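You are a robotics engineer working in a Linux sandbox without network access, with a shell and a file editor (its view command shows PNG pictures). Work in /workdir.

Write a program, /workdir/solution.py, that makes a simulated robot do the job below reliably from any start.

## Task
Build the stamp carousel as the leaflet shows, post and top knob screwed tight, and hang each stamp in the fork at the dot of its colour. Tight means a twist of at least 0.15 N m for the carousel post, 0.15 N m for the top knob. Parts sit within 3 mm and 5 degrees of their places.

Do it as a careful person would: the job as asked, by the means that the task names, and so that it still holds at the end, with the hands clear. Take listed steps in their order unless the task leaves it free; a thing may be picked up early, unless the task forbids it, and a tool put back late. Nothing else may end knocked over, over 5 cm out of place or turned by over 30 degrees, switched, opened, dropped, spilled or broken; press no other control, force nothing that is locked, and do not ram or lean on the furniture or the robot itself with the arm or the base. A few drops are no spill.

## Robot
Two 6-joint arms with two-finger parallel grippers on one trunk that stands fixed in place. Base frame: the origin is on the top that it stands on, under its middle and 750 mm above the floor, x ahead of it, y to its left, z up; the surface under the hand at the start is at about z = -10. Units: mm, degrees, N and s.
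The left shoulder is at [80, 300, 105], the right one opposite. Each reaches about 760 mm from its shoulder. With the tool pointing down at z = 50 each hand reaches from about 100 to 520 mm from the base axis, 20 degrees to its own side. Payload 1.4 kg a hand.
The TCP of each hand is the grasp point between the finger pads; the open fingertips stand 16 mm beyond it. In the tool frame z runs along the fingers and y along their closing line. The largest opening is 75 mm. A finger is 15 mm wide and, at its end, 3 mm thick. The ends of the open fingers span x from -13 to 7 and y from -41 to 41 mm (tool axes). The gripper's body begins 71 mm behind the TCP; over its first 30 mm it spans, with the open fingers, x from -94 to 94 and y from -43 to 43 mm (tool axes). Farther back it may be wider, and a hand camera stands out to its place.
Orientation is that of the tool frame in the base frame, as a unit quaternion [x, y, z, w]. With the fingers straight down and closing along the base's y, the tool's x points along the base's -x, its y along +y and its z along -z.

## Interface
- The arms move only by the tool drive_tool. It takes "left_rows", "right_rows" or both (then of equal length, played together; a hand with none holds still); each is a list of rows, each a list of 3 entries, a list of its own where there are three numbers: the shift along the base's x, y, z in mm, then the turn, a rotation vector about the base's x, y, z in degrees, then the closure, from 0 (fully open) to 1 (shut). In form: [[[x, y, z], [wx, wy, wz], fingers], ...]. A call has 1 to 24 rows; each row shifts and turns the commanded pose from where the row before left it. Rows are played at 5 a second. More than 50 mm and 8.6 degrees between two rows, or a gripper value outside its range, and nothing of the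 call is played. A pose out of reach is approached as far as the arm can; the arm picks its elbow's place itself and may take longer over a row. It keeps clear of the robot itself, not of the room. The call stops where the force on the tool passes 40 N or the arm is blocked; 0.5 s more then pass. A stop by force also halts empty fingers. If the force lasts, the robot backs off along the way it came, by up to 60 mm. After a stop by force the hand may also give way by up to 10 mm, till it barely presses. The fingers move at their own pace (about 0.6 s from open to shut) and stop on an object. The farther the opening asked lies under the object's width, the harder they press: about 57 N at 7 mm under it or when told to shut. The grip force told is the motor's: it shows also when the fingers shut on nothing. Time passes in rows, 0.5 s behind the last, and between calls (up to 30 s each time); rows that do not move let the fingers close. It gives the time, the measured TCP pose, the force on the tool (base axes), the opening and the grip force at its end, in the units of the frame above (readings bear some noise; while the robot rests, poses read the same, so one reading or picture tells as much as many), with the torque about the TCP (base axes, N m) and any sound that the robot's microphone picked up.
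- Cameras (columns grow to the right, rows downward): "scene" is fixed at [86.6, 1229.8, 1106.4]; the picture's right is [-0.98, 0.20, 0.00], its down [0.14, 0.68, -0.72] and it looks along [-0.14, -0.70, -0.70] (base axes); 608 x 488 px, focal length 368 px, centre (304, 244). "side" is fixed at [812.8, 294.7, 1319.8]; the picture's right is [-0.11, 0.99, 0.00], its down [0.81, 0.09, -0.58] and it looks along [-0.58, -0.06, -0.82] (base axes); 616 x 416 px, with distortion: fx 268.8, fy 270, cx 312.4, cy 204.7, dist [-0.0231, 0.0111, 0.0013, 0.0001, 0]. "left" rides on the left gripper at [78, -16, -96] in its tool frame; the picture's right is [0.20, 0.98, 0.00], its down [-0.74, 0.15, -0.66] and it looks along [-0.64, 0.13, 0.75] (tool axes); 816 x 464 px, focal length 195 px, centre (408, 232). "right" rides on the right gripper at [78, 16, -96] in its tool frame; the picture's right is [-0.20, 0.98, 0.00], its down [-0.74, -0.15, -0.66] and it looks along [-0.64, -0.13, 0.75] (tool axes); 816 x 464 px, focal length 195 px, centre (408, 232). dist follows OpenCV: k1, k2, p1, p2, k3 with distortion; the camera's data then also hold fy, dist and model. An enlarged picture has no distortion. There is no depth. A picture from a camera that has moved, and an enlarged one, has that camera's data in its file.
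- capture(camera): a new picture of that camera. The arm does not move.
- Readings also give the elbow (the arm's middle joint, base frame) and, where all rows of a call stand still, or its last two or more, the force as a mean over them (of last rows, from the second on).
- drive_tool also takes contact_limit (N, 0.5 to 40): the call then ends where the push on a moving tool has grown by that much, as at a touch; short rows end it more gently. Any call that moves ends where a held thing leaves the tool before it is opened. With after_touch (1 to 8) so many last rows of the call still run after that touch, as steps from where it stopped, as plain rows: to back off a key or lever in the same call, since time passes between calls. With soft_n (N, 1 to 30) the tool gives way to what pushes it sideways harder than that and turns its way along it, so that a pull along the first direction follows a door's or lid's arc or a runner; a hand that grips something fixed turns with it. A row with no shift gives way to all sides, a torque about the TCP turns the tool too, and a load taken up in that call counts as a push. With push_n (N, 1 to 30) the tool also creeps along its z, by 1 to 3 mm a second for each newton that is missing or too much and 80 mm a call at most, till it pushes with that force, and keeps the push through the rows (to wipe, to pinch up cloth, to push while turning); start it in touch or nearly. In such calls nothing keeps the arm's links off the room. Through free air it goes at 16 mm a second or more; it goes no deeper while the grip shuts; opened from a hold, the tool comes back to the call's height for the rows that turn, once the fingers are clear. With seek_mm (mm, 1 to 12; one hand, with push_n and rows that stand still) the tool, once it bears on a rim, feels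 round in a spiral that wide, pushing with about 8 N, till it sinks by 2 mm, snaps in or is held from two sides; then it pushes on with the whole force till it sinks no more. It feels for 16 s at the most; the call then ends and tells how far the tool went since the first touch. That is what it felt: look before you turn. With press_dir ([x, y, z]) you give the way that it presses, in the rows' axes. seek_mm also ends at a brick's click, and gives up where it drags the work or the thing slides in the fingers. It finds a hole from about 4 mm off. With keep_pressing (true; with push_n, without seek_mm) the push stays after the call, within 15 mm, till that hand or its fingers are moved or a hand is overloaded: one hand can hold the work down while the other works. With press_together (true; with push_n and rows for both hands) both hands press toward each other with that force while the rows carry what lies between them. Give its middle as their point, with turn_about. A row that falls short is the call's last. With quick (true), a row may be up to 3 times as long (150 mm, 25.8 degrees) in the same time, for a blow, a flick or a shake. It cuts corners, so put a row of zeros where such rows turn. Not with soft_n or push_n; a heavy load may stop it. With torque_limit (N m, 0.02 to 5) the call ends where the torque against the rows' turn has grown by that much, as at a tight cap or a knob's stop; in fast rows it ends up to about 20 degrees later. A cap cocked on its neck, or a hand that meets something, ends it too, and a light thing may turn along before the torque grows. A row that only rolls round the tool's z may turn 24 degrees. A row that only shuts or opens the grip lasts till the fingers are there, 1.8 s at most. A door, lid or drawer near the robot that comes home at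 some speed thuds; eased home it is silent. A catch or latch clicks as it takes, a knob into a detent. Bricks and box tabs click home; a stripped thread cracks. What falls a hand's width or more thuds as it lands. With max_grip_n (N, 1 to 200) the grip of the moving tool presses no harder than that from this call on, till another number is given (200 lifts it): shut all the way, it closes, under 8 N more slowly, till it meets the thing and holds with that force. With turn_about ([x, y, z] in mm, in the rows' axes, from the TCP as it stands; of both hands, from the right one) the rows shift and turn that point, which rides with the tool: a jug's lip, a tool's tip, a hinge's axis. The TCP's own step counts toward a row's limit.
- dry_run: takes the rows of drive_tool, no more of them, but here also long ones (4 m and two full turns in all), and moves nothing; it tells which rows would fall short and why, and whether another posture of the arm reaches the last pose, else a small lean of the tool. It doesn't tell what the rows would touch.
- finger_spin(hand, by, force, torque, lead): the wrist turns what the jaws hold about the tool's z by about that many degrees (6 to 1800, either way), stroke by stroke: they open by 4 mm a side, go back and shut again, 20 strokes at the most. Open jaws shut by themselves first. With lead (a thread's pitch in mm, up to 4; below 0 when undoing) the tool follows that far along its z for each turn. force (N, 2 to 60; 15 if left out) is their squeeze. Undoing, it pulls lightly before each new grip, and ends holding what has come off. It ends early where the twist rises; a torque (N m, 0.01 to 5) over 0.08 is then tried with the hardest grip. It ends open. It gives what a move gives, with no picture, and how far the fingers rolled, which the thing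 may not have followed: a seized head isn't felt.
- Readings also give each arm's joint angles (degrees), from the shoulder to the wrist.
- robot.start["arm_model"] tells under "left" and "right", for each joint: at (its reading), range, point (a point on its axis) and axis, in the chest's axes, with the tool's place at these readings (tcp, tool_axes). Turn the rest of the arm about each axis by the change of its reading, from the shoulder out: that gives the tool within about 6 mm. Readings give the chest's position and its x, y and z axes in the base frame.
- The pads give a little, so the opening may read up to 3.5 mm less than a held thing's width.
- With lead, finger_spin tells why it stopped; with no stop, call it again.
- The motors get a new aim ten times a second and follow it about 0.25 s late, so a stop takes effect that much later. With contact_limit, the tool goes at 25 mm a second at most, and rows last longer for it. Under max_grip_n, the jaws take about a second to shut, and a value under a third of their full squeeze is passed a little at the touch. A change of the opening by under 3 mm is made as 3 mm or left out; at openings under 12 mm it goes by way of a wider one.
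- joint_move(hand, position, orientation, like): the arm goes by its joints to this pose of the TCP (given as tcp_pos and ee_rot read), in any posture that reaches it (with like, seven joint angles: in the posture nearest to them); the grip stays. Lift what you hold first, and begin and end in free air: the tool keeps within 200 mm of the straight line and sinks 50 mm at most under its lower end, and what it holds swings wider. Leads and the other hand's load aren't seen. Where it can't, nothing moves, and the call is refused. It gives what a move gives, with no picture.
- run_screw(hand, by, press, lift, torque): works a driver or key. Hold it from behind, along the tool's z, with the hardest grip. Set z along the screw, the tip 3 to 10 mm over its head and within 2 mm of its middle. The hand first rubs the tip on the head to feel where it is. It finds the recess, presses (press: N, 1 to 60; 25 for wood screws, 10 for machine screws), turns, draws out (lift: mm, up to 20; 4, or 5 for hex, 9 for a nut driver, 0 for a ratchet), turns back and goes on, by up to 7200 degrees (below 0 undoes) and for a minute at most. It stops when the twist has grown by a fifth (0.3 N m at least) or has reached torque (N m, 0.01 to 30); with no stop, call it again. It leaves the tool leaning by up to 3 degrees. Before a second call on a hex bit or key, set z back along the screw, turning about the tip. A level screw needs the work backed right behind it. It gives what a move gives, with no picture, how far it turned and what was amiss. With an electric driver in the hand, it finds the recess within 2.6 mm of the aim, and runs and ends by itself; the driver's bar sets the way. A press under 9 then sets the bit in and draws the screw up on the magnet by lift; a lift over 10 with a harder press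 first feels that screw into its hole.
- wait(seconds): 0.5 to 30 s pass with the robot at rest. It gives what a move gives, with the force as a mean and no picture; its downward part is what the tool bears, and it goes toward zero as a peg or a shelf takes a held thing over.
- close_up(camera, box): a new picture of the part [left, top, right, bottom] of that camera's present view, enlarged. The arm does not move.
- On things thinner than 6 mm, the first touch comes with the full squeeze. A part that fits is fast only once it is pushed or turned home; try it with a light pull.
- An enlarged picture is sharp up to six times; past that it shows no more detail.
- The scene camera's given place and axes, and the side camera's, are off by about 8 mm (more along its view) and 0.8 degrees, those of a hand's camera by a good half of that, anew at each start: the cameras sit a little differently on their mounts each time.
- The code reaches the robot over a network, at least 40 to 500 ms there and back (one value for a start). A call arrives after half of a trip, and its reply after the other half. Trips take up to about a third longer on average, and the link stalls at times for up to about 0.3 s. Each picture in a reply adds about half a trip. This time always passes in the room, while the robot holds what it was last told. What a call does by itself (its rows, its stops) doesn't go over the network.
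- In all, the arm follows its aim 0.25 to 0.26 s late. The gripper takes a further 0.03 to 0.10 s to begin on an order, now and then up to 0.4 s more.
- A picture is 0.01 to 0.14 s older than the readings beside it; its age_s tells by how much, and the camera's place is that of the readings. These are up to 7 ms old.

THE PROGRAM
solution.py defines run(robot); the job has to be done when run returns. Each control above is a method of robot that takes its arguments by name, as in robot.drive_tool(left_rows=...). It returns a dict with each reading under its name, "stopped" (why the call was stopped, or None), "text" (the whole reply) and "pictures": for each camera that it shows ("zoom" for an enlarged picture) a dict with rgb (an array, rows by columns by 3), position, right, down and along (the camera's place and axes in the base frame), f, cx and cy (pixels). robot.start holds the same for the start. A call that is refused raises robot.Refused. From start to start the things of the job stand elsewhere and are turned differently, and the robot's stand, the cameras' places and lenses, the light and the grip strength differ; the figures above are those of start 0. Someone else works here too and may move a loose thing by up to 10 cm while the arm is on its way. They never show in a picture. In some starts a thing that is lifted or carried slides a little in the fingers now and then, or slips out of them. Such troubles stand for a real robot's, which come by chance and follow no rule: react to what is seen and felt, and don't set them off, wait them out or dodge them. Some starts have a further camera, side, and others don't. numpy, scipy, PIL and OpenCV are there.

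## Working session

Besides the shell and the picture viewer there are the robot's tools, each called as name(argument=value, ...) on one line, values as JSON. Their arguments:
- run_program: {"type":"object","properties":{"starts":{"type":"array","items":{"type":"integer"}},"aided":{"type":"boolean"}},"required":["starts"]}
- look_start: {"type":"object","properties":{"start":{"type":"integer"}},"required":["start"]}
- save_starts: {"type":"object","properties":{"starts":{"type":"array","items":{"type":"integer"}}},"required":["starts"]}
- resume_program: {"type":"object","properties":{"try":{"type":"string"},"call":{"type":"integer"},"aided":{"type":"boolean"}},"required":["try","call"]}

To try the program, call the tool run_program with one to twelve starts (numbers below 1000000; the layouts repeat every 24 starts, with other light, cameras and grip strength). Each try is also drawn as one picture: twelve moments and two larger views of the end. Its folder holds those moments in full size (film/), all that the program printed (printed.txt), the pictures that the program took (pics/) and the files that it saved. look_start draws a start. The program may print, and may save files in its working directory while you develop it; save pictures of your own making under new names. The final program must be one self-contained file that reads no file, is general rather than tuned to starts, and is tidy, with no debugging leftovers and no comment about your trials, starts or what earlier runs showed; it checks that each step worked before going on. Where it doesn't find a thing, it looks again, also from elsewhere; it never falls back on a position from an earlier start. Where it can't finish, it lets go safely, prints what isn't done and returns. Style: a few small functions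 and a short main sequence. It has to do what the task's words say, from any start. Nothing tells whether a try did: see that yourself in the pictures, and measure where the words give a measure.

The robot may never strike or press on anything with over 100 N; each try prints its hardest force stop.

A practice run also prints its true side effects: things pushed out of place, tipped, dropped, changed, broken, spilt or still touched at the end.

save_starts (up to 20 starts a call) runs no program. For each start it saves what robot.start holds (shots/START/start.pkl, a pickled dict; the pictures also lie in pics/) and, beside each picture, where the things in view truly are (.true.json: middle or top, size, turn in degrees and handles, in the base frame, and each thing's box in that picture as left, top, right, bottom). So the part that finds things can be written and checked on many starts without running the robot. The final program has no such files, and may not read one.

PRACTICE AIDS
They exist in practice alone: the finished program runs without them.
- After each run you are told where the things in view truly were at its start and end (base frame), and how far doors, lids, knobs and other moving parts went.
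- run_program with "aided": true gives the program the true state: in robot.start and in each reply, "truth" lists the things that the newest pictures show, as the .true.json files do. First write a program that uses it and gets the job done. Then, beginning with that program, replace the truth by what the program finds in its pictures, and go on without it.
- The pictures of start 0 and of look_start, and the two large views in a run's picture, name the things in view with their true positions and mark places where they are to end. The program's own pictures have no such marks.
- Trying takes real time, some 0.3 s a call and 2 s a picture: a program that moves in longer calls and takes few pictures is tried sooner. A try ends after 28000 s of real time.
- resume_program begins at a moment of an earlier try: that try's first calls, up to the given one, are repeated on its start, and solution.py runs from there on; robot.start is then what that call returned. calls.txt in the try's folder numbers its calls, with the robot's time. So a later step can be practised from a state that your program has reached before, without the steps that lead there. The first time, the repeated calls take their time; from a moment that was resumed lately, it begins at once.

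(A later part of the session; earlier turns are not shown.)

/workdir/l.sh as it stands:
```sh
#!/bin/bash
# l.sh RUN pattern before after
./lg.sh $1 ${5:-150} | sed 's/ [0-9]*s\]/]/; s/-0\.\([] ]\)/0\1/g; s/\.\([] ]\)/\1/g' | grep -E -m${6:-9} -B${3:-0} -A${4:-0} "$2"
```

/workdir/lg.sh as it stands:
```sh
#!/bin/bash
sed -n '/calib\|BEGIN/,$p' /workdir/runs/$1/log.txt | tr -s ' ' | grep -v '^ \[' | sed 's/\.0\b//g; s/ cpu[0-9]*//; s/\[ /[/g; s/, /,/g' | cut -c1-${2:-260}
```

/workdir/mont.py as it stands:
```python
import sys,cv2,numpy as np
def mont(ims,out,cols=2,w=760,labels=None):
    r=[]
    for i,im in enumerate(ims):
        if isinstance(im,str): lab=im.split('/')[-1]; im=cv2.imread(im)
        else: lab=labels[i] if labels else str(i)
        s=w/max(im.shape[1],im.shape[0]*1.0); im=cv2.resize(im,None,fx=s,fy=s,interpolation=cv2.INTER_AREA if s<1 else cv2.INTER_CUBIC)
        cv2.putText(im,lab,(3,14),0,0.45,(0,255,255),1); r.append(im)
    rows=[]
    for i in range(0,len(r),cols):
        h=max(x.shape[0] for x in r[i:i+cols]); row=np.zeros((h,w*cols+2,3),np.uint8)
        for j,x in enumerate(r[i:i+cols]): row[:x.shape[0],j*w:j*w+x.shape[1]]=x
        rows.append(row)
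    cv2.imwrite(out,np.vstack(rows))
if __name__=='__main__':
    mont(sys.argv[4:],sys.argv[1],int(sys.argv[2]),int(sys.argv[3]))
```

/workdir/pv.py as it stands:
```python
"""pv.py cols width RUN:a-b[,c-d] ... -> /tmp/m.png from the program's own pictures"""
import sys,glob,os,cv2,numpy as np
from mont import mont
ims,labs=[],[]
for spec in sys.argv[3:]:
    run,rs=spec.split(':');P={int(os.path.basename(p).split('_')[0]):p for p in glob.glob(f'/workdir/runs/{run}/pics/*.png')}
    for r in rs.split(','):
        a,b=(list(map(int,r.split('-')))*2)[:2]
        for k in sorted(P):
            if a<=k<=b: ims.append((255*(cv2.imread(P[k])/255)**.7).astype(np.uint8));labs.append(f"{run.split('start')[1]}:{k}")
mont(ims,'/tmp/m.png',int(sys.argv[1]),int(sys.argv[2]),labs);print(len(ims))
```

run_program(starts=[353,354,355,356,357,358,359,360,361,362,363,364], aided=true)

```text
start 353: the program ran to its end; ended at 2865 s after 1024 calls; force stops 0; side effects: none; picture: runs/050_start353/film.png
truly, at the start (base frame, mm): carousel foot middle [328.0, 163.0, 4.0], turned 36.0 degrees; brass collar middle [515.0, 188.0, 4.0], turned 63.0 degrees; red urgent stamp middle [211.0, -55.0, 28.0], turned -137.0 degrees; blue copy stamp middle [208.0, 28.0, 28.0], turned 38.0 degrees; green paid stamp middle [252.0, -99.0, 28.0], turned -137.0 degrees; yellow draft stamp middle [185.0, 85.0, 28.0], turned -137.0 degrees; purple filed stamp middle [151.0, -9.0, 28.0], turned 150.0 degrees; white sent stamp middle [339.0, 12.0, 20.0], turned -122.0 degrees; orange void stamp middle [107.0, 28.0, 28.0], turned 143.0 degrees; black checked stamp middle [289.0, -37.0, 28.0], turned 82.0 degrees; stamp wheel middle [586.0, 298.0, 8.0], turned -136.0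 degrees; nylon spacer middle [502.0, 393.0, 3.0], turned -144.0 degrees; carousel post middle [528.0, 106.0, -1.0], turned 54.0 degrees; top knob middle [479.0, 532.0, 3.0], turned 132.0 degrees; carousel parts board middle [555.0, 304.0, 0.0], turned -136.0 degrees; stamp board middle [219.0, -7.0, -6.0], turned -137.0 degrees
truly, at the end (base frame, mm): carousel foot middle [328.0, 163.0, 4.0], turned 36.0 degrees; red urgent stamp middle [291.0, 220.0, 62.0], turned -147.0 degrees; blue copy stamp middle [262.0, 176.0, 62.0], turned -102.0 degrees; green paid stamp middle [271.0, 125.0, 62.0], turned -56.0 degrees; yellow draft stamp middle [315.0, 96.0, 62.0], turned -13.0 degrees; purple filed stamp middle [365.0, 106.0, 62.0], turned 34.0 degrees; white sent stamp middle [395.0, 150.0, 62.0], turned 79.0 degrees; orange void stamp middle [385.0, 201.0, 62.0], turned 124.0 degrees; black checked stamp middle [343.0, 229.0, 62.0], turned 165.0 degrees; stamp wheel middle [329.0, 163.0, 79.0], turned -147.0 degrees; top knob middle [328.0, 163.0, 112.0], turned 59.0 degrees; carousel parts board middle [556.0, 306.0, 0.0], turned -136.0 degrees; stamp board middle [219.0, -7.0, -6.0], turned -137.0 degrees; carousel leaflet middle [581.0, -53.0, 123.0], turned -138.0 degrees; network board middle [327.0, -283.0, -266.0], turned -139.0 degrees
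The post is tightened with 0.22 N m.
Setback with the collar: stopped in row 8 (left hand): the held thing left the tool; the commanded pose is now the measured one
The knob is tightened with 0.45 N m.
The carousel is built and all stamps hang.

start 354: the program ran to its end; ended at 5023 s after 2103 calls; force stops 0; side effects: none; picture: runs/050_start354/film.png
truly, at the start (base frame, mm): carousel foot middle [398.0, 145.0, 12.0], turned -131.0 degrees; brass collar middle [422.0, 338.0, 12.0], turned -135.0 degrees; red urgent stamp middle [218.0, -42.0, 36.0], turned -135.0 degrees; blue copy stamp middle [229.0, 54.0, 36.0], turned -135.0 degrees; green paid stamp middle [228.0, -125.0, 33.0], turned 25.0 degrees; yellow draft stamp middle [279.0, 113.0, 28.0], turned -132.0 degrees; purple filed stamp middle [175.0, 0.0, 36.0], turned -135.0 degrees; white sent stamp middle [396.0, -9.0, 28.0], turned -65.0 degrees; orange void stamp middle [80.0, 27.0, 34.0], turned -116.0 degrees; black checked stamp middle [344.0, 51.0, 28.0], turned 140.0 degrees; stamp wheel middle [584.0, 315.0, 16.0], turned -135.0 degrees; nylon spacer middle [560.0, 463.0, 11.0], turned -63.0 degrees; carousel post middle [568.0, 178.0, 57.0], turned -135.0 degrees; top knob middle [410.0, 546.0, 11.0], turned -3.0 degrees; carousel parts board middle [553.0, 320.0, 8.0], turned -135.0 degrees; stamp board middle [224.0, 6.0, 2.0], turned -135.0 degrees
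truly, at the end (base frame, mm): carousel foot middle [398.0, 146.0, 12.0], turned -132.0 degrees; red urgent stamp middle [426.0, 208.0, 70.0], turned 155.0 degrees; blue copy stamp middle [374.0, 210.0, 70.0], turned -160.0 degrees; green paid stamp middle [336.0, 175.0, 70.0], turned -115.0 degrees; yellow draft stamp middle [334.0, 123.0, 70.0], turned -69.0 degrees; purple filed stamp middle [369.0, 86.0, 70.0], turned -25.0 degrees; white sent stamp middle [421.0, 83.0, 70.0], turned 19.0 degrees; orange void stamp middle [459.0, 117.0, 70.0], turned 65.0 degrees; black checked stamp middle [462.0, 170.0, 70.0], turned 110.0 degrees; stamp wheel middle [398.0, 146.0, 87.0], turned 155.0 degrees; nylon spacer middle [398.0, 146.0, 101.0], turned -83.0 degrees; carousel post middle [398.0, 146.0, 65.0], turned -120.0 degrees; top knob middle [398.0, 146.0, 120.0], turned -70.0 degrees; carousel parts board middle [552.0, 320.0, 8.0], turned -135.0 degrees; stamp board middle [219.0, 2.0, 2.0], turned -139.0 degrees; carousel leaflet middle [618.0, -8.0, 131.0], turned -135.0 degrees
The post is tightened with 0.32 N m.
The knob is tightened with 0.56 N m.
Setback with the green stamp: out of reach
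Setback with the white stamp: no grasp within reach
Setback with the white stamp: the carousel is not where it was
Setback with the purple stamp: the purple stamp is not where it was
Setback with the purple stamp: the purple stamp is not where it was
Setback with the purple stamp: the hand is blocked
Setback with the purple stamp: the hand is blocked
Setback with the purple stamp: the purple stamp faces the other way
Setback with the purple stamp: the hand is blocked
The carousel is built and all stamps hang.

start 355: the program ran to its end; ended at 6188 s after 2515 calls; force stops 0; side effects: none; picture: runs/050_start355/film.png
truly, at the start (base frame, mm): carousel foot middle [255.0, -125.0, 10.0], turned 123.0 degrees; brass collar middle [162.0, 61.0, 10.0], turned -92.0 degrees; red urgent stamp middle [319.0, -400.0, 26.0], turned 4.0 degrees; blue copy stamp middle [263.0, -287.0, 34.0], turned -27.0 degrees; green paid stamp middle [364.0, -348.0, 34.0], turned -85.0 degrees; yellow draft stamp middle [178.0, -287.0, 34.0], turned -85.0 degrees; purple filed stamp middle [244.0, -358.0, 34.0], turned -85.0 degrees; white sent stamp middle [381.0, -245.0, 34.0], turned 77.0 degrees; orange void stamp middle [204.0, -447.0, 7.0], turned -161.0 degrees; black checked stamp middle [322.0, -253.0, 34.0], turned 21.0 degrees; stamp wheel middle [296.0, 155.0, 14.0], turned -92.0 degrees; nylon spacer middle [157.0, 149.0, 9.0], turned -39.0 degrees; carousel post middle [379.0, 44.0, 55.0], turned -92.0 degrees; top knob middle [147.0, 228.0, 17.0], turned 127.0 degrees; stamp board middle [271.0, -317.0, 0.0], turned -85.0 degrees; carousel parts board middle [270.0, 137.0, 6.0], turned -92.0 degrees
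truly, at the end (base frame, mm): carousel foot middle [255.0, -125.0, 10.0], turned 123.0 degrees; brass collar middle [255.0, -125.0, 70.0], turned 69.0 degrees; red urgent stamp middle [258.0, -56.0, 67.0], turned 178.0 degrees; blue copy stamp middle [343.0, -195.0, 7.0], turned -61.0 degrees; green paid stamp middle [188.0, -122.0, 67.0], turned -92.0 degrees; yellow draft stamp middle [205.0, -171.0, 67.0], turned -46.0 degrees; purple filed stamp middle [252.0, -192.0, 67.0], turned -1.0 degrees; white sent stamp middle [301.0, -174.0, 67.0], turned 38.0 degrees; orange void stamp middle [322.0, -127.0, 67.0], turned 88.0 degrees; black checked stamp middle [304.0, -79.0, 67.0], turned 133.0 degrees; stamp wheel middle [255.0, -125.0, 85.0], turned 178.0 degrees; nylon spacer middle [255.0, -125.0, 99.0], turned -56.0 degrees; carousel post middle [255.0, -125.0, 63.0], turned 89.0 degrees; top knob middle [255.0, -125.0, 117.0], turned 21.0 degrees; stamp board middle [270.0, -317.0, 0.0], turned -85.0 degrees; carousel parts board middle [271.0, 137.0, 6.0], turned -92.0 degrees
The post is tightened with 0.29 N m.
The knob is tightened with 0.61 N m.
Setback with the blue stamp: no grasp within reach
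Setback with the blue stamp: no grasp within reach
Setback with the blue stamp: no grasp within reach
Setback with the blue stamp: no grasp within reach
Setback with the blue stamp: no grasp within reach
Setback with the blue stamp: no grasp within reach
Setback with the blue stamp: no grasp within reach
Setback with the blue stamp: no grasp within reach
Setback with the blue stamp: no grasp within reach
Setback with the red stamp: no grasp within reach
Setback with the white stamp: the white stamp does not sit right
Setback with the purple stamp: no grasp within reach
Not done: blue stamp

start 356: the program ran to its end; ended at 3695 s after 1441 calls; force stops 0; side effects: none; picture: runs/050_start356/film.png
truly, at the start (base frame, mm): carousel foot middle [304.0, 177.0, 10.0], turned 140.0 degrees; brass collar middle [384.0, 295.0, 10.0], turned 73.0 degrees; red urgent stamp middle [163.0, -37.0, 34.0], turned -10.0 degrees; blue copy stamp middle [182.0, 78.0, 34.0], turned -137.0 degrees; green paid stamp middle [207.0, -62.0, 34.0], turned -137.0 degrees; yellow draft stamp middle [141.0, 122.0, 34.0], turned -137.0 degrees; purple filed stamp middle [85.0, -45.0, 7.0], turned -21.0 degrees; white sent stamp middle [298.0, 24.0, 32.0], turned -172.0 degrees; orange void stamp middle [-46.0, 160.0, 26.0], turned -24.0 degrees; black checked stamp middle [250.0, 117.0, 13.0], turned -12.0 degrees; stamp wheel middle [536.0, 307.0, 14.0], turned -136.0 degrees; nylon spacer middle [457.0, 509.0, 1.0], turned -118.0 degrees; carousel post middle [518.0, 170.0, 55.0], turned -136.0 degrees; top knob middle [503.0, 447.0, 17.0], turned -127.0 degrees; carousel parts board middle [505.0, 313.0, 6.0], turned -136.0 degrees; carousel leaflet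 middle [531.0, -29.0, 129.0], turned -139.0 degrees
truly, at the end (base frame, mm): carousel foot middle [304.0, 177.0, 10.0], turned 140.0 degrees; brass collar middle [304.0, 177.0, 70.0], turned -179.0 degrees; red urgent stamp middle [371.0, 188.0, 67.0], turned 99.0 degrees; blue copy stamp middle [344.0, 232.0, 67.0], turned 146.0 degrees; green paid stamp middle [293.0, 244.0, 67.0], turned -171.0 degrees; yellow draft stamp middle [248.0, 217.0, 67.0], turned -126.0 degrees; purple filed stamp middle [238.0, 166.0, 67.0], turned -80.0 degrees; white sent stamp middle [265.0, 122.0, 67.0], turned -36.0 degrees; orange void stamp middle [315.0, 111.0, 67.0], turned 9.0 degrees; black checked stamp middle [359.0, 138.0, 67.0], turned 54.0 degrees; stamp wheel middle [304.0, 177.0, 85.0], turned 99.0 degrees; nylon spacer middle [304.0, 177.0, 99.0], turned -40.0 degrees; carousel post middle [304.0, 177.0, 63.0], turned -105.0 degrees; top knob middle [304.0, 177.0, 117.0], turned 167.0 degrees; carousel parts board middle [503.0, 312.0, 6.0], turned -136.0 degrees; carousel leaflet middle [531.0, -29.0, 129.0], turned -139.0 degrees
truly, parts that move: desktop drawer slides from 0 (shut) to 200 (open) mm: 200 at the start, 200 to 200 on the way, 200 at the end
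The post is tightened with 0.27 N m.
The knob is tightened with 0.41 N m.
Setback with the red stamp: the hand is blocked
Setback with the red stamp: the red stamp is not where it was
Setback with the orange stamp: the hand is blocked
Setback with the orange stamp: no grasp within reach
The carousel is built and all stamps hang.

start 357: the program ran to its end; ended at 5418 s after 2269 calls; force stops 1, the hardest at 40 N; side effects: none; picture: runs/050_start357/film.png
truly, at the start (base frame, mm): carousel foot middle [383.0, 155.0, 14.0], turned -128.0 degrees; brass collar middle [426.0, 265.0, 5.0], turned 16.0 degrees; red urgent stamp middle [197.0, -118.0, 11.0], turned 157.0 degrees; blue copy stamp middle [325.0, 60.0, 30.0], turned -140.0 degrees; green paid stamp middle [263.0, -121.0, 38.0], turned -147.0 degrees; yellow draft stamp middle [222.0, 43.0, 38.0], turned -51.0 degrees; purple filed stamp middle [196.0, -9.0, 38.0], turned -137.0 degrees; white sent stamp middle [397.0, 7.0, 30.0], turned 163.0 degrees; orange void stamp middle [156.0, 36.0, 38.0], turned -137.0 degrees; black checked stamp middle [293.0, -1.0, 38.0], turned -137.0 degrees; stamp wheel middle [617.0, 288.0, 17.0], turned -137.0 degrees; nylon spacer middle [481.0, 487.0, 5.0], turned -33.0 degrees; carousel post middle [596.0, 152.0, 59.0], turned -137.0 degrees; top knob middle [598.0, 452.0, 20.0], turned 130.0 degrees; carousel parts board middle [587.0, 295.0, 9.0], turned -137.0 degrees; stamp board middle [244.0, -5.0, 4.0], turned -137.0 degrees
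truly, at the end (base frame, mm): carousel foot middle [347.0, 202.0, 14.0], turned -129.0 degrees; red urgent stamp middle [282.0, 219.0, 71.0], turned -104.0 degrees; blue copy stamp middle [289.0, 168.0, 71.0], turned -60.0 degrees; green paid stamp middle [330.0, 137.0, 71.0], turned -14.0 degrees; yellow draft stamp middle [381.0, 145.0, 71.0], turned 31.0 degrees; purple filed stamp middle [413.0, 186.0, 71.0], turned 76.0 degrees; white sent stamp middle [405.0, 238.0, 71.0], turned 119.0 degrees; orange void stamp middle [364.0, 268.0, 71.0], turned 166.0 degrees; black checked stamp middle [312.0, 260.0, 71.0], turned -149.0 degrees; stamp wheel middle [347.0, 202.0, 88.0], turned -104.0 degrees; nylon spacer middle [346.0, 202.0, 103.0], turned -12.0 degrees; carousel post middle [347.0, 202.0, 67.0], turned -89.0 degrees; top knob middle [347.0, 202.0, 121.0], turned 176.0 degrees; stamp board middle [244.0, -6.0, 4.0], turned -138.0 degrees; carousel parts board middle [587.0, 296.0, 9.0], turned -137.0 degrees; carousel leaflet middle [608.0, -51.0, 132.0], turned -138.0 degrees
The post is tightened with 0.28 N m.
The knob is tightened with 0.47 N m.
Setback with the green stamp: the green stamp does not sit right
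Setback with the blue stamp: no grasp within reach
Setback with the blue stamp: the hand is blocked
Setback with the blue stamp: no grasp within reach
Setback with the blue stamp: the hand is blocked
Setback with the blue stamp: the hand is blocked
Setback with the red stamp: stopped in row 8 (left hand): the force on the tool passed its limit at 40 N (the readings are from after the stop); the commanded pose is now the measured one
Setback with the red stamp: stopped in row 6 (left hand): the held thing left the tool; the commanded pose is now the measured one
Setback with the red stamp: the hand is blocked
Setback with the black stamp: the black stamp is not where it was
Setback with the orange stamp: the orange stamp is not where it was
Setback with the orange stamp: no grasp within reach
Setback with the white stamp: the white stamp does not sit right
Setback with the purple stamp: the purple stamp is not where it was
The carousel is built and all stamps hang.

start 358: the program ran to its end; ended at 3206 s after 1281 calls; force stops 0; side effects: none; picture: runs/050_start358/film.png
truly, at the start (base frame, mm): carousel foot middle [425.0, 148.0, 12.0], turned 130.0 degrees; brass collar middle [490.0, 236.0, 9.0], turned -115.0 degrees; red urgent stamp middle [232.0, -39.0, 36.0], turned -139.0 degrees; blue copy stamp middle [303.0, 123.0, 28.0], turned 40.0 degrees; green paid stamp middle [223.0, -146.0, 9.0], turned -33.0 degrees; yellow draft stamp middle [220.0, 83.0, 36.0], turned 23.0 degrees; purple filed stamp middle [173.0, -21.0, 36.0], turned 62.0 degrees; white sent stamp middle [317.0, -28.0, 36.0], turned 172.0 degrees; orange void stamp middle [55.0, 120.0, 28.0], turned -34.0 degrees; black checked stamp middle [346.0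, 68.0, 28.0], turned -176.0 degrees; stamp wheel middle [631.0, 286.0, 15.0], turned -139.0 degrees; nylon spacer middle [491.0, 496.0, 3.0], turned 64.0 degrees; carousel post middle [605.0, 150.0, 57.0], turned -139.0 degrees; top knob middle [548.0, 380.0, 18.0], turned 133.0 degrees; carousel parts board middle [600.0, 294.0, 7.0], turned -139.0 degrees; stamp board middle [241.0, 9.0, 2.0], turned -139.0 degrees
truly, at the end (base frame, mm): carousel foot middle [425.0, 149.0, 12.0], turned 129.0 degrees; brass collar middle [425.0, 149.0, 72.0], turned 68.0 degrees; red urgent stamp middle [419.0, 217.0, 69.0], turned -175.0 degrees; blue copy stamp middle [373.0, 194.0, 69.0], turned -131.0 degrees; green paid stamp middle [358.0, 144.0, 69.0], turned -85.0 degrees; yellow draft stamp middle [381.0, 98.0, 69.0], turned -40.0 degrees; purple filed stamp middle [430.0, 82.0, 69.0], turned 6.0 degrees; white sent stamp middle [477.0, 105.0, 69.0], turned 49.0 degrees; orange void stamp middle [493.0, 154.0, 69.0], turned 95.0 degrees; black checked stamp middle [469.0, 201.0, 69.0], turned 141.0 degrees; stamp wheel middle [425.0, 149.0, 87.0], turned -176.0 degrees; nylon spacer middle [425.0, 149.0, 101.0], turned -37.0 degrees; carousel post middle [425.0, 149.0, 65.0], turned -154.0 degrees; top knob middle [425.0, 149.0, 119.0], turned 96.0 degrees; stamp board middle [241.0, 9.0, 2.0], turned -139.0 degrees; carousel leaflet middle [578.0, -69.0, 131.0], turned -137.0 degrees
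truly, parts that move: desktop drawer slides from 0 (shut) to 200 (open) mm: 200 at the start, 200 to 200 on the way, 200 at the end
The post is tightened with 0.36 N m.
The knob is tightened with 0.41 N m.
The carousel is built and all stamps hang.

start 359: the program ran to its end; ended at 4095 s after 1534 calls; force stops 0; side effects: none; picture: runs/050_start359/film.png
truly, at the start (base frame, mm): carousel foot middle [324.0, -96.0, 12.0], turned -92.0 degrees; red urgent stamp middle [385.0, -404.0, 36.0], turned -177.0 degrees; blue copy stamp middle [333.0, -309.0, 36.0], turned -88.0 degrees; green paid stamp middle [455.0, -382.0, 36.0], turned -88.0 degrees; yellow draft stamp middle [273.0, -311.0, 36.0], turned -88.0 degrees; purple filed stamp middle [335.0, -385.0, 36.0], turned -88.0 degrees; white sent stamp middle [453.0, -306.0, 36.0], turned -88.0 degrees; orange void stamp middle [232.0, -458.0, 10.0], turned 131.0 degrees; black checked stamp middle [341.0, -216.0, 28.0], turned 168.0 degrees; stamp wheel middle [342.0, 135.0, 16.0], turned -84.0 degrees; nylon spacer middle [166.0, 204.0, 8.0], turned -65.0 degrees; carousel post middle [438.0, 37.0, 57.0], turned -84.0 degrees; top knob middle [48.0, 126.0, 11.0], turned -82.0 degrees; stamp board middle [364.0, -346.0, 2.0], turned -88.0 degrees; carousel parts board middle [318.0, 115.0, 8.0], turned -84.0 degrees; carousel leaflet middle [609.0, -105.0, 131.0], turned -86.0 degrees
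truly, at the end (base frame, mm): carousel foot middle [323.0, -95.0, 12.0], turned -93.0 degrees; red urgent stamp middle [279.0, -44.0, 69.0], turned -141.0 degrees; blue copy stamp middle [255.0, -89.0, 69.0], turned -95.0 degrees; green paid stamp middle [270.0, -139.0, 69.0], turned -50.0 degrees; yellow draft stamp middle [317.0, -162.0, 69.0], turned -5.0 degrees; purple filed stamp middle [366.0, -149.0, 69.0], turned 41.0 degrees; white sent stamp middle [390.0, -101.0, 69.0], turned 85.0 degrees; orange void stamp middle [374.0, -52.0, 69.0], turned 129.0 degrees; black checked stamp middle [329.0, -28.0, 69.0], turned 174.0 degrees; stamp wheel middle [322.0, -95.0, 87.0], turned -140.0 degrees; nylon spacer middle [322.0, -96.0, 101.0], turned -27.0 degrees; carousel post middle [323.0, -95.0, 65.0], turned -117.0 degrees; top knob middle [323.0, -95.0, 119.0], turned -158.0 degrees; stamp board middle [364.0, -346.0, 2.0], turned -88.0 degrees; carousel parts board middle [318.0, 118.0, 8.0], turned -84.0 degrees; carousel leaflet middle [613.0, -104.0, 131.0], turned -85.0 degrees
truly, parts that move: desktop drawer slides from 0 (shut) to 200 (open) mm: 200 at the start, 200 to 200 on the way, 200 at the end
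The post is tightened with 0.27 N m.
Setback with the spacer: stopped in row 3 (left hand): the arm was blocked (forearm on something outside); the commanded pose is now the measured one
The knob is tightened with 0.43 N m.
The carousel is built and all stamps hang.

start 360: the program ran to its end; ended at 3889 s after 1665 calls; force stops 0; side effects: none; picture: runs/050_start360/film.png
truly, at the start (base frame, mm): carousel foot middle [300.0, 230.0, 6.0], turned -134.0 degrees; brass collar middle [396.0, 276.0, -2.0], turned 67.0 degrees; blue copy stamp middle [209.0, 176.0, 22.0], turned 16.0 degrees; green paid stamp middle [147.0, -95.0, 3.0], turned 121.0 degrees; yellow draft stamp middle [145.0, 152.0, 30.0], turned -140.0 degrees; purple filed stamp middle [126.0, 57.0, 30.0], turned -140.0 degrees; orange void stamp middle [73.0, 77.0, 30.0], turned -80.0 degrees; black checked stamp middle [280.0, 99.0, 22.0], turned -71.0 degrees; stamp wheel middle [558.0, 337.0, 10.0], turned -140.0 degrees; nylon spacer middle [423.0, 578.0, -3.0], turned -167.0 degrees; carousel post middle [517.0, 150.0, 1.0], turned 77.0 degrees; top knob middle [455.0, 474.0, 5.0], turned 128.0 degrees; carousel parts board middle [527.0, 346.0, 2.0], turned -140.0 degrees; carousel leaflet middle [522.0, -26.0, 125.0], turned -140.0 degrees; stamp board middle [174.0, 58.0, -4.0], turned -140.0 degrees; desktop drawer middle [357.0, 377.0, -280.0], slid to 200.0 (shut 0.0, open 200.0)
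truly, at the end (base frame, mm): carousel foot middle [299.0, 231.0, 6.0], turned -135.0 degrees; red urgent stamp middle [266.0, 290.0, 63.0], turned -150.0 degrees; blue copy stamp middle [234.0, 248.0, 63.0], turned -105.0 degrees; green paid stamp middle [240.0, 198.0, 63.0], turned -64.0 degrees; yellow draft stamp middle [282.0, 164.0, 63.0], turned -14.0 degrees; purple filed stamp middle [333.0, 173.0, 63.0], turned 29.0 degrees; white sent stamp middle [364.0, 213.0, 63.0], turned 75.0 degrees; orange void stamp middle [358.0, 264.0, 63.0], turned 121.0 degrees; black checked stamp middle [317.0, 296.0, 63.0], turned 166.0 degrees; stamp wheel middle [299.0, 231.0, 81.0], turned -150.0 degrees; nylon spacer middle [299.0, 231.0, 95.0], turned -42.0 degrees; top knob middle [299.0, 231.0, 113.0], turned 78.0 degrees; carousel parts board middle [527.0, 346.0, 2.0], turned -140.0 degrees; carousel leaflet middle [522.0, -27.0, 125.0], turned -140.0 degrees; stamp board middle [174.0, 59.0, -4.0], turned -140.0 degrees
truly, parts that move: desktop drawer slides from 0 (shut) to 200 (open) mm: 200 at the start, 200 to 200 on the way, 200 at the end
Setback with the post: stopped in row 7 (left hand): the held thing left the tool; the commanded pose is now the measured one
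Setback with the post: the hand is blocked
The post is tightened with 0.29 N m.
Setback with the collar: stopped in row 7 (left hand): the held thing left the tool; the commanded pose is now the measured one
The knob is tightened with 0.74 N m.
Setback with the green stamp: the green stamp faces the other way
Setback with the red stamp: the red stamp does not sit right
The carousel is built and all stamps hang.

start 361: the program ran to its end; ended at 4746 s after 1739 calls; force stops 2, the hardest at 40 N; side effects: none; picture: runs/050_start361/film.png
truly, at the start (base frame, mm): carousel foot middle [357.0, -140.0, 4.0], turned -115.0 degrees; brass collar middle [341.0, 1.0, 4.0], turned -71.0 degrees; red urgent stamp middle [336.0, -393.0, 28.0], turned -90.0 degrees; blue copy stamp middle [325.0, -250.0, 20.0], turned -171.0 degrees; green paid stamp middle [396.0, -393.0, 28.0], turned -90.0 degrees; yellow draft stamp middle [216.0, -316.0, 28.0], turned -90.0 degrees; purple filed stamp middle [276.0, -393.0, 28.0], turned -90.0 degrees; white sent stamp middle [410.0, -262.0, 20.0], turned -18.0 degrees; black checked stamp middle [347.0, -342.0, 28.0], turned 19.0 degrees; stamp wheel middle [344.0, 118.0, 8.0], turned -90.0 degrees; nylon spacer middle [70.0, 120.0, -5.0], turned -112.0 degrees; carousel post middle [470.0, 61.0, 2.0], turned -21.0 degrees; top knob middle [122.0, 187.0, 3.0], turned -3.0 degrees; stamp board middle [306.0, -355.0, -6.0], turned -90.0 degrees; carousel parts board middle [318.0, 100.0, 0.0], turned -90.0 degrees; carousel leaflet middle [597.0, -146.0, 123.0], turned -90.0 degrees
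truly, at the end (base frame, mm): 
Setback with the post: stopped in row 6 (right hand): the held thing left the tool; the commanded pose is now the measured one
The post is tightened with 0.33 N m.
Setback with the wheel: row 1 steps farther than a row can; nothing moved
Setback with the wheel: row 1 steps farther than a row can; nothing moved
Setback with the wheel: row 1 steps farther than a row can; nothing moved
Setback with the spacer: row 1 steps farther than a row can; nothing moved
Setback with the knob: the hand is blocked
Setback with the knob: the hand is blocked
Setback with the knob: the hand is blocked
Setback with the knob: stopped in row 5 (left hand): the force on the tool passed its limit at 40 N (the readings are from after the stop); the commanded pose is now the measured one
Setback with the knob: the hand is blocked
Setback with the knob: the hand is blocked
Setback with the knob: stopped in row 5 (left hand): the force on the tool passed its limit at 40 N (the readings are from after the stop); the commanded pose is now the measured one
Setback with the knob: the hand is blocked
Setback with the knob: the hand is blocked
Not done: knob, yellow stamp, green stamp, blue stamp, red stamp, black stamp, orange stamp, white stamp, purple stamp

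start 362: the program ran to its end; ended at 1407 s after 563 calls; force stops 0; side effects: none; picture: runs/050_start362/film.png
truly, at the start (base frame, mm): carousel foot middle [408.0, -111.0, 5.0], turned 75.0 degrees; brass collar middle [408.0, -2.0, -4.0], turned 70.0 degrees; red urgent stamp middle [402.0, -340.0, 29.0], turned -86.0 degrees; blue copy stamp middle [346.0, -268.0, 29.0], turned -112.0 degrees; green paid stamp middle [462.0, -336.0, 29.0], turned -86.0 degrees; yellow draft stamp middle [277.0, -272.0, 29.0], turned -86.0 degrees; purple filed stamp middle [386.0, -414.0, 3.0], turned 46.0 degrees; white sent stamp middle [457.0, -260.0, 29.0], turned -86.0 degrees; orange void stamp middle [174.0, -396.0, 21.0], turned -151.0 degrees; black checked stamp middle [397.0, -264.0, 29.0], turned -86.0 degrees; stamp wheel middle [374.0, 170.0, 8.0], turned -86.0 degrees; nylon spacer middle [77.0, 155.0, -4.0], turned -94.0 degrees; carousel post middle [507.0, 32.0, 0.0], turned -20.0 degrees; top knob middle [167.0, 253.0, 3.0], turned 65.0 degrees; stamp board middle [369.0, -304.0, -5.0], turned -86.0 degrees; carousel parts board middle [349.0, 151.0, 0.0], turned -86.0 degrees
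truly, at the end (base frame, mm): carousel foot middle [408.0, -111.0, 5.0], turned 75.0 degrees; brass collar middle [408.0, -112.0, 65.0], turned 67.0 degrees; red urgent stamp middle [402.0, -340.0, 29.0], turned -86.0 degrees; blue copy stamp middle [346.0, -268.0, 29.0], turned -112.0 degrees; green paid stamp middle [462.0, -336.0, 29.0], turned -86.0 degrees; yellow draft stamp middle [277.0, -272.0, 29.0], turned -86.0 degrees; purple filed stamp middle [386.0, -414.0, 3.0], turned 46.0 degrees; white sent stamp middle [457.0, -260.0, 29.0], turned -86.0 degrees; orange void stamp middle [174.0, -396.0, 21.0], turned -151.0 degrees; black checked stamp middle [397.0, -264.0, 29.0], turned -86.0 degrees; stamp wheel middle [372.0, 168.0, 8.0], turned -86.0 degrees; nylon spacer middle [77.0, 155.0, -4.0], turned -94.0 degrees; carousel post middle [408.0, -111.0, 58.0], turned -10.0 degrees; top knob middle [167.0, 253.0, 3.0], turned 65.0 degrees; stamp board middle [369.0, -304.0, -5.0], turned -86.0 degrees; carousel parts board middle [348.0, 149.0, 0.0], turned -86.0 degrees
The post is tightened with 0.23 N m.
Setback with the wheel: cannot find the wheel
Setback with the wheel: cannot find the wheel
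Setback with the wheel: cannot find the wheel
Setback with the wheel: cannot find the wheel
Setback with the wheel: cannot find the wheel
Setback with the wheel: cannot find the wheel
Setback with the wheel: cannot find the wheel
Setback with the wheel: cannot find the wheel
Setback with the wheel: cannot find the wheel
Not done: wheel, spacer, knob, yellow stamp, green stamp, blue stamp, red stamp, black stamp, orange stamp, white stamp, purple stamp

start 363: the program ran to its end; ended at 5695 s after 2387 calls; force stops 0; side effects: none; picture: runs/050_start363/film.png
truly, at the start (base frame, mm): carousel foot middle [395.0, 155.0, 10.0], turned 43.0 degrees; brass collar middle [455.0, 247.0, 2.0], turned -110.0 degrees; red urgent stamp middle [237.0, -94.0, 34.0], turned -125.0 degrees; blue copy stamp middle [284.0, 76.0, 31.0], turned -156.0 degrees; green paid stamp middle [285.0, -130.0, 34.0], turned -107.0 degrees; yellow draft stamp middle [209.0, 71.0, 34.0], turned -132.0 degrees; purple filed stamp middle [166.0, -61.0, 31.0], turned -164.0 degrees; white sent stamp middle [330.0, -64.0, 34.0], turned -55.0 degrees; orange void stamp middle [131.0, 54.0, 32.0], turned -21.0 degrees; black checked stamp middle [290.0, 13.0, 34.0], turned 57.0 degrees; stamp wheel middle [624.0, 292.0, 14.0], turned -134.0 degrees; nylon spacer middle [447.0, 499.0, 1.0], turned -162.0 degrees; carousel post middle [611.0, 154.0, 55.0], turned -134.0 degrees; top knob middle [403.0, 554.0, 9.0], turned -179.0 degrees; carousel parts board middle [593.0, 297.0, 6.0], turned -134.0 degrees; stamp board middle [251.0, -17.0, 0.0], turned -132.0 degrees
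truly, at the end (base frame, mm): carousel foot middle [395.0, 155.0, 10.0], turned 42.0 degrees; red urgent stamp middle [367.0, 217.0, 68.0], turned -155.0 degrees; blue copy stamp middle [332.0, 179.0, 68.0], turned -111.0 degrees; green paid stamp middle [334.0, 128.0, 68.0], turned -65.0 degrees; yellow draft stamp middle [372.0, 92.0, 68.0], turned -21.0 degrees; purple filed stamp middle [422.0, 93.0, 68.0], turned 25.0 degrees; white sent stamp middle [458.0, 131.0, 68.0], turned 72.0 degrees; orange void stamp middle [457.0, 182.0, 68.0], turned 112.0 degrees; black checked stamp middle [419.0, 219.0, 68.0], turned 158.0 degrees; stamp wheel middle [395.0, 155.0, 85.0], turned -156.0 degrees; nylon spacer middle [395.0, 155.0, 99.0], turned -170.0 degrees; top knob middle [395.0, 155.0, 118.0], turned 40.0 degrees; stamp board middle [220.0, -12.0, 0.0], turned -139.0 degrees; carousel parts board middle [594.0, 297.0, 6.0], turned -134.0 degrees; carousel leaflet middle [604.0, -57.0, 129.0], turned -134.0 degrees; network board middle [411.0, -295.0, -260.0], turned -134.0 degrees
The post is tightened with 0.28 N m.
The knob is tightened with 0.47 N m.
Setback with the yellow stamp: the yellow stamp does not sit right
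Setback with the green stamp: no grasp within reach
Setback with the green stamp: the hand is blocked
Setback with the green stamp: stopped in row 1 (left hand): the held thing left the tool; the commanded pose is now the measured one
Setback with the green stamp: the hand is blocked
Setback with the red stamp: the red stamp is not where it was
Setback with the red stamp: no grasp within reach
Setback with the red stamp: no grasp within reach
Setback with the red stamp: no way to bring the red stamp to its place
Setback with the orange stamp: the orange stamp is not where it was
Setback with the white stamp: the white stamp is not where it was
Setback with the white stamp: the white stamp does not sit right
Setback with the purple stamp: the purple stamp is not where it was
Setback with the purple stamp: the purple stamp does not sit right
The carousel is built and all stamps hang.

start 364: the program ran to its end; ended at 1212 s after 516 calls; force stops 0; side effects: none; picture: runs/050_start364/film.png
truly, at the start (base frame, mm): carousel foot middle [323.0, -141.0, 14.0], turned -111.0 degrees; brass collar middle [352.0, -17.0, 13.0], turned -43.0 degrees; red urgent stamp middle [351.0, -418.0, 38.0], turned -72.0 degrees; blue copy stamp middle [302.0, -331.0, 38.0], turned -92.0 degrees; green paid stamp middle [405.0, -420.0, 38.0], turned 67.0 degrees; yellow draft stamp middle [242.0, -329.0, 38.0], turned -92.0 degrees; purple filed stamp middle [300.0, -407.0, 38.0], turned -92.0 degrees; white sent stamp middle [422.0, -335.0, 38.0], turned -92.0 degrees; orange void stamp middle [170.0, -461.0, 30.0], turned 97.0 degrees; black checked stamp middle [323.0, -257.0, 30.0], turned 149.0 degrees; stamp wheel middle [384.0, 102.0, 17.0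], turned -92.0 degrees; nylon spacer middle [127.0, 195.0, 4.0], turned 77.0 degrees; carousel post middle [466.0, -9.0, 58.0], turned -92.0 degrees; top knob middle [268.0, 104.0, 20.0], turned 1.0 degrees; stamp board middle [331.0, -370.0, 4.0], turned -92.0 degrees; carousel parts board middle [357.0, 85.0, 9.0], turned -92.0 degrees
truly, at the end (base frame, mm): carousel foot middle [323.0, -141.0, 14.0], turned -111.0 degrees; brass collar middle [323.0, -141.0, 73.0], turned 67.0 degrees; red urgent stamp middle [351.0, -418.0, 38.0], turned -72.0 degrees; blue copy stamp middle [302.0, -331.0, 38.0], turned -92.0 degrees; green paid stamp middle [405.0, -420.0, 38.0], turned 67.0 degrees; yellow draft stamp middle [242.0, -329.0, 38.0], turned -92.0 degrees; purple filed stamp middle [300.0, -407.0, 38.0], turned -92.0 degrees; white sent stamp middle [422.0, -335.0, 38.0], turned -92.0 degrees; orange void stamp middle [170.0, -461.0, 30.0], turned 97.0 degrees; black checked stamp middle [155.0, -115.0, 30.0], turned -165.0 degrees; stamp wheel middle [396.0, 70.0, 24.0], turned -97.0 degrees; nylon spacer middle [127.0, 195.0, 4.0], turned 77.0 degrees; carousel post middle [323.0, -141.0, 66.0], turned -89.0 degrees; top knob middle [268.0, 104.0, 20.0], turned 1.0 degrees; stamp board middle [331.0, -370.0, 4.0], turned -92.0 degrees; carousel parts board middle [357.0, 84.0, 9.0], turned -92.0 degrees
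The post is tightened with 0.27 N m.
Setback with the wheel: cannot find the wheel
Setback with the wheel: cannot find the wheel
Setback with the wheel: cannot find the wheel
Setback with the wheel: cannot find the wheel
Setback with the wheel: cannot find the wheel
Setback with the wheel: cannot find the wheel
Setback with the wheel: cannot find the wheel
Setback with the wheel: cannot find the wheel
Setback with the wheel: cannot find the wheel
Not done: wheel, spacer, knob, yellow stamp, green stamp, blue stamp, red stamp, black stamp, orange stamp, white stamp, purple stamp
```

```bash
cd /workdir; grep -c DROP runs/050_*/log.txt; ./l.sh 050_start362 'DROP wheel' 2 8 220 14; ls runs/050_start362/pics | grep png | tail -42 | head -12 | tr '\n' ' ';  ls runs/050_start364/pics | grep png | tail -42 | head -12 | tr '\n' ' '; grep -n "def respot" -A40 src/80_main.py
```

```text
runs/050_start353/log.txt:5
runs/050_start354/log.txt:8
runs/050_start355/log.txt:10
runs/050_start356/log.txt:6
runs/050_start357/log.txt:8
runs/050_start358/log.txt:7
runs/050_start359/log.txt:8
runs/050_start360/log.txt:8
runs/050_start361/log.txt:6
runs/050_start362/log.txt:2
runs/050_start363/log.txt:8
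runs/050_start364/log.txt:2
[414] rock settle [379 160 36.9] [0.1 0.1 2 0.1 0.1 -0.2] [-2 -2 -1] 43.5
[417] #110 measure_load wheel 0.87 at [382.9 166 44.6] lean 0.5 moved [0.1 0 0.8 -0.1 -0.3 0.5] err [-1 1 5] y-1 t0
[417] DROP wheel 1 [383 166 54]
[419] TROUBLE practice drop ['build','attempt','install','stack_on','fetch','travel','follow']
[419] BEGIN recover wheel
[439] TROUBLE cannot find the wheel ['run','run','build','attempt','recover','relocate','respot']
[439] BEGIN recover wheel
[453] TROUBLE cannot find the wheel ['run','run','build','attempt','recover','relocate','respot']
[453] BEGIN recover wheel
[468] TROUBLE cannot find the wheel ['run','run','build','attempt','recover','relocate','respot']
[468] BEGIN recover wheel
440_zoom.png 452_zoom.png 453_zoom.png 456_zoom.png 458_zoom.png 468_zoom.png 480_right.png 482_right.png 487_left.png 491_right.png 495_right.png 500_left.png 403_zoom.png 416_zoom.png 417_zoom.png 421_zoom.png 423_zoom.png 429_zoom.png 445_right.png 447_right.png 450_right.png 453_right.png 457_right.png 459_right.png 36:def respot(cell, group, spot, levels):
37-    """Finds the wheel or the foot again near where it was. Gives the arm that looks at it."""
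38-    before = group.T
39-    places = before[:3, 3] * (1, 1, 0) + grid(*2 * [np.arange(-140, 141, 4)], levels)
40-    for arm in islice(viewpoints(cell, before[:3, 3]), 4):
41-        if spot(group, View(arm), places) > .45:
42-            return next(viewpoints(cell, group.T[:3, 3]), arm)
43-        group.T = before
44-    raise Trouble(f"cannot find the {group.first.name}")
45-
46-
47-def refit_fallen(cell, arm, wheel):
48-    """Measures the wheel where it may lie aslant on other things."""
49-    stages = [(np.vstack(tipped(wheel.T, angle)[:, None] @ spins(wheel, np.arange(-12, 13, 4))), 21)
50-              for angle in (5, 11, 17, 23)]
51-    if track(wheel, close_view(arm, wheel), stages, 6 * [15], cell.stack(Part), heights=np.arange(-20, 21, 5)) < .55:
52-        raise Trouble("cannot make out how the wheel lies")
53-
54-
55-def relocate(cell):
56-    """Finds the wheel and the carousel again."""
57-    wheel, stand = cell.wheel, Group(cell.stack(Part))
58-    levels = [SEATS["wheel"]] if wheel.done else [SEATS["wheel"], BOARD, BOARD + 22]
59-    arm = respot(cell, Group([wheel] + cell.stack(Stamp)), spot_wheel, levels)
60-    wheel.mounted = wheel.T[2, 3] > SEATS["collar"]
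61-    if wheel.mounted:
62-        stand.T = pose(wheel.T[:3, 3] * (1, 1, 0))
63-    else:
64-        refit_fallen(cell, arm, wheel)
65-        arm = respot(cell, stand, spot_foot, [0])
66-    refit_stack(cell, arm)
67-
68-
69-def inspect(cell, parts):
70-    """Looks from several sides whether parts are at their places on the carousel."""
71-    for arm in islice(viewpoints(cell, cell.stack(Part)[-1].middle), 3):
72-        refit_stack(cell, arm)
73-        for part in list(parts):
74-            good = check_seat(cell, arm, part)
75-            part.done = good and isinstance(part, Stamp)
76-            if good:
```

```bash
cd /workdir && python3 pv.py 4 450 050_start362:480-491 050_start364:445-453; ./l.sh 050_start361 'row 1 steps|BEGIN|TROUBLE|DROP' 0 0 200 60
```

```text
8
[143] BEGIN install post
--
[152] DROP blue stamp 2 [337 -249 56]
[154] TROUBLE practice drop ['install','stack_on','clear_round','set_aside','put_down','travel','follow']
[154] BEGIN recover post
--
[249] BEGIN install post
--
[266] TROUBLE stopped in row 6 (right hand): the held thing left the tool; the commanded pose is now the measured one ['stack_on','clear_round','set_aside','put_down','travel','follow','drive']
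[266] BEGIN recover post
--
[363] BEGIN install post
--
[373] DROP post 0 [477 63 40]
[375] TROUBLE practice drop ['install','stack_on','fetch','set_aside','put_down','travel','follow']
[375] BEGIN recover post
--
[460] BEGIN install post
--
[579] BEGIN install collar
--
[587] DROP collar 2 [347 3 43]
[589] TROUBLE practice drop ['build','attempt','install','stack_on','fetch','travel','follow']
[589] BEGIN recover collar
--
[671] BEGIN install collar
--
[701] BEGIN install wheel
--
[714] DROP wheel 2 [351 120 47]
[716] TROUBLE practice drop ['build','attempt','install','stack_on','fetch','travel','follow']
[716] BEGIN recover wheel
[728] BEGIN recover wheel
[731] BEGIN recover wheel
[734] BEGIN recover wheel
--
[754] BEGIN install wheel
--
[821] BEGIN install spacer
--
[830] DROP spacer 1 [76 119 33]
[832] TROUBLE practice drop ['install','stack_on','fetch','set_aside','put_down','travel','follow']
[832] BEGIN recover spacer
[841] BEGIN recover spacer
--
[843] TROUBLE out of reach ['attempt','recover','free_hand','line','through','follow','drive']
--
[916] BEGIN install spacer
--
[961] BEGIN install knob
--
[970] DROP knob 1 [122 189 40]
[972] TROUBLE practice drop ['build','attempt','install','stack_on','fetch','travel','follow']
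[972] BEGIN recover knob
--
[1050] BEGIN install knob
--
[1058] TROUBLE the hand is blocked ['stack_on','fetch','set_aside','pick','clasp','reach_for','settle']
[1058] BEGIN recover knob
--
[1134] BEGIN install knob
--
[1142] TROUBLE the hand is blocked ['stack_on','fetch','set_aside','pick','clasp','reach_for','settle']
[1142] BEGIN recover knob
--
[1219] BEGIN install knob
--
[1227] TROUBLE the hand is blocked ['stack_on','fetch','set_aside','pick','clasp','reach_for','settle']
[1227] BEGIN recover knob
--
[1304] BEGIN install knob
--
[1308] TROUBLE stopped in row 5 (left hand): the force on the tool passed its limit at 40 N (the readings are from after the stop); the commanded pose is now the measured one ['pick','clasp','re
[1308] BEGIN recover knob
--
[1387] BEGIN install knob
--
[1395] TROUBLE the hand is blocked ['stack_on','fetch','set_aside','pick','clasp','reach_for','settle']
[1395] BEGIN recover knob
--
[1472] BEGIN install knob
--
[1481] TROUBLE the hand is blocked ['stack_on','fetch','set_aside','pick','clasp','reach_for','settle']
[1481] BEGIN recover knob
--
[1558] BEGIN install knob
--
[1562] TROUBLE stopped in row 5 (left hand): the force on the tool passed its limit at 40 N (the readings are from after the stop); the commanded pose is now the measured one ['pick','clasp','re
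[1562] BEGIN recover knob
--
[1641] BEGIN install knob
--
[1649] TROUBLE the hand is blocked ['stack_on','fetch','set_aside','pick','clasp','reach_for','settle']
[1649] BEGIN recover knob
```

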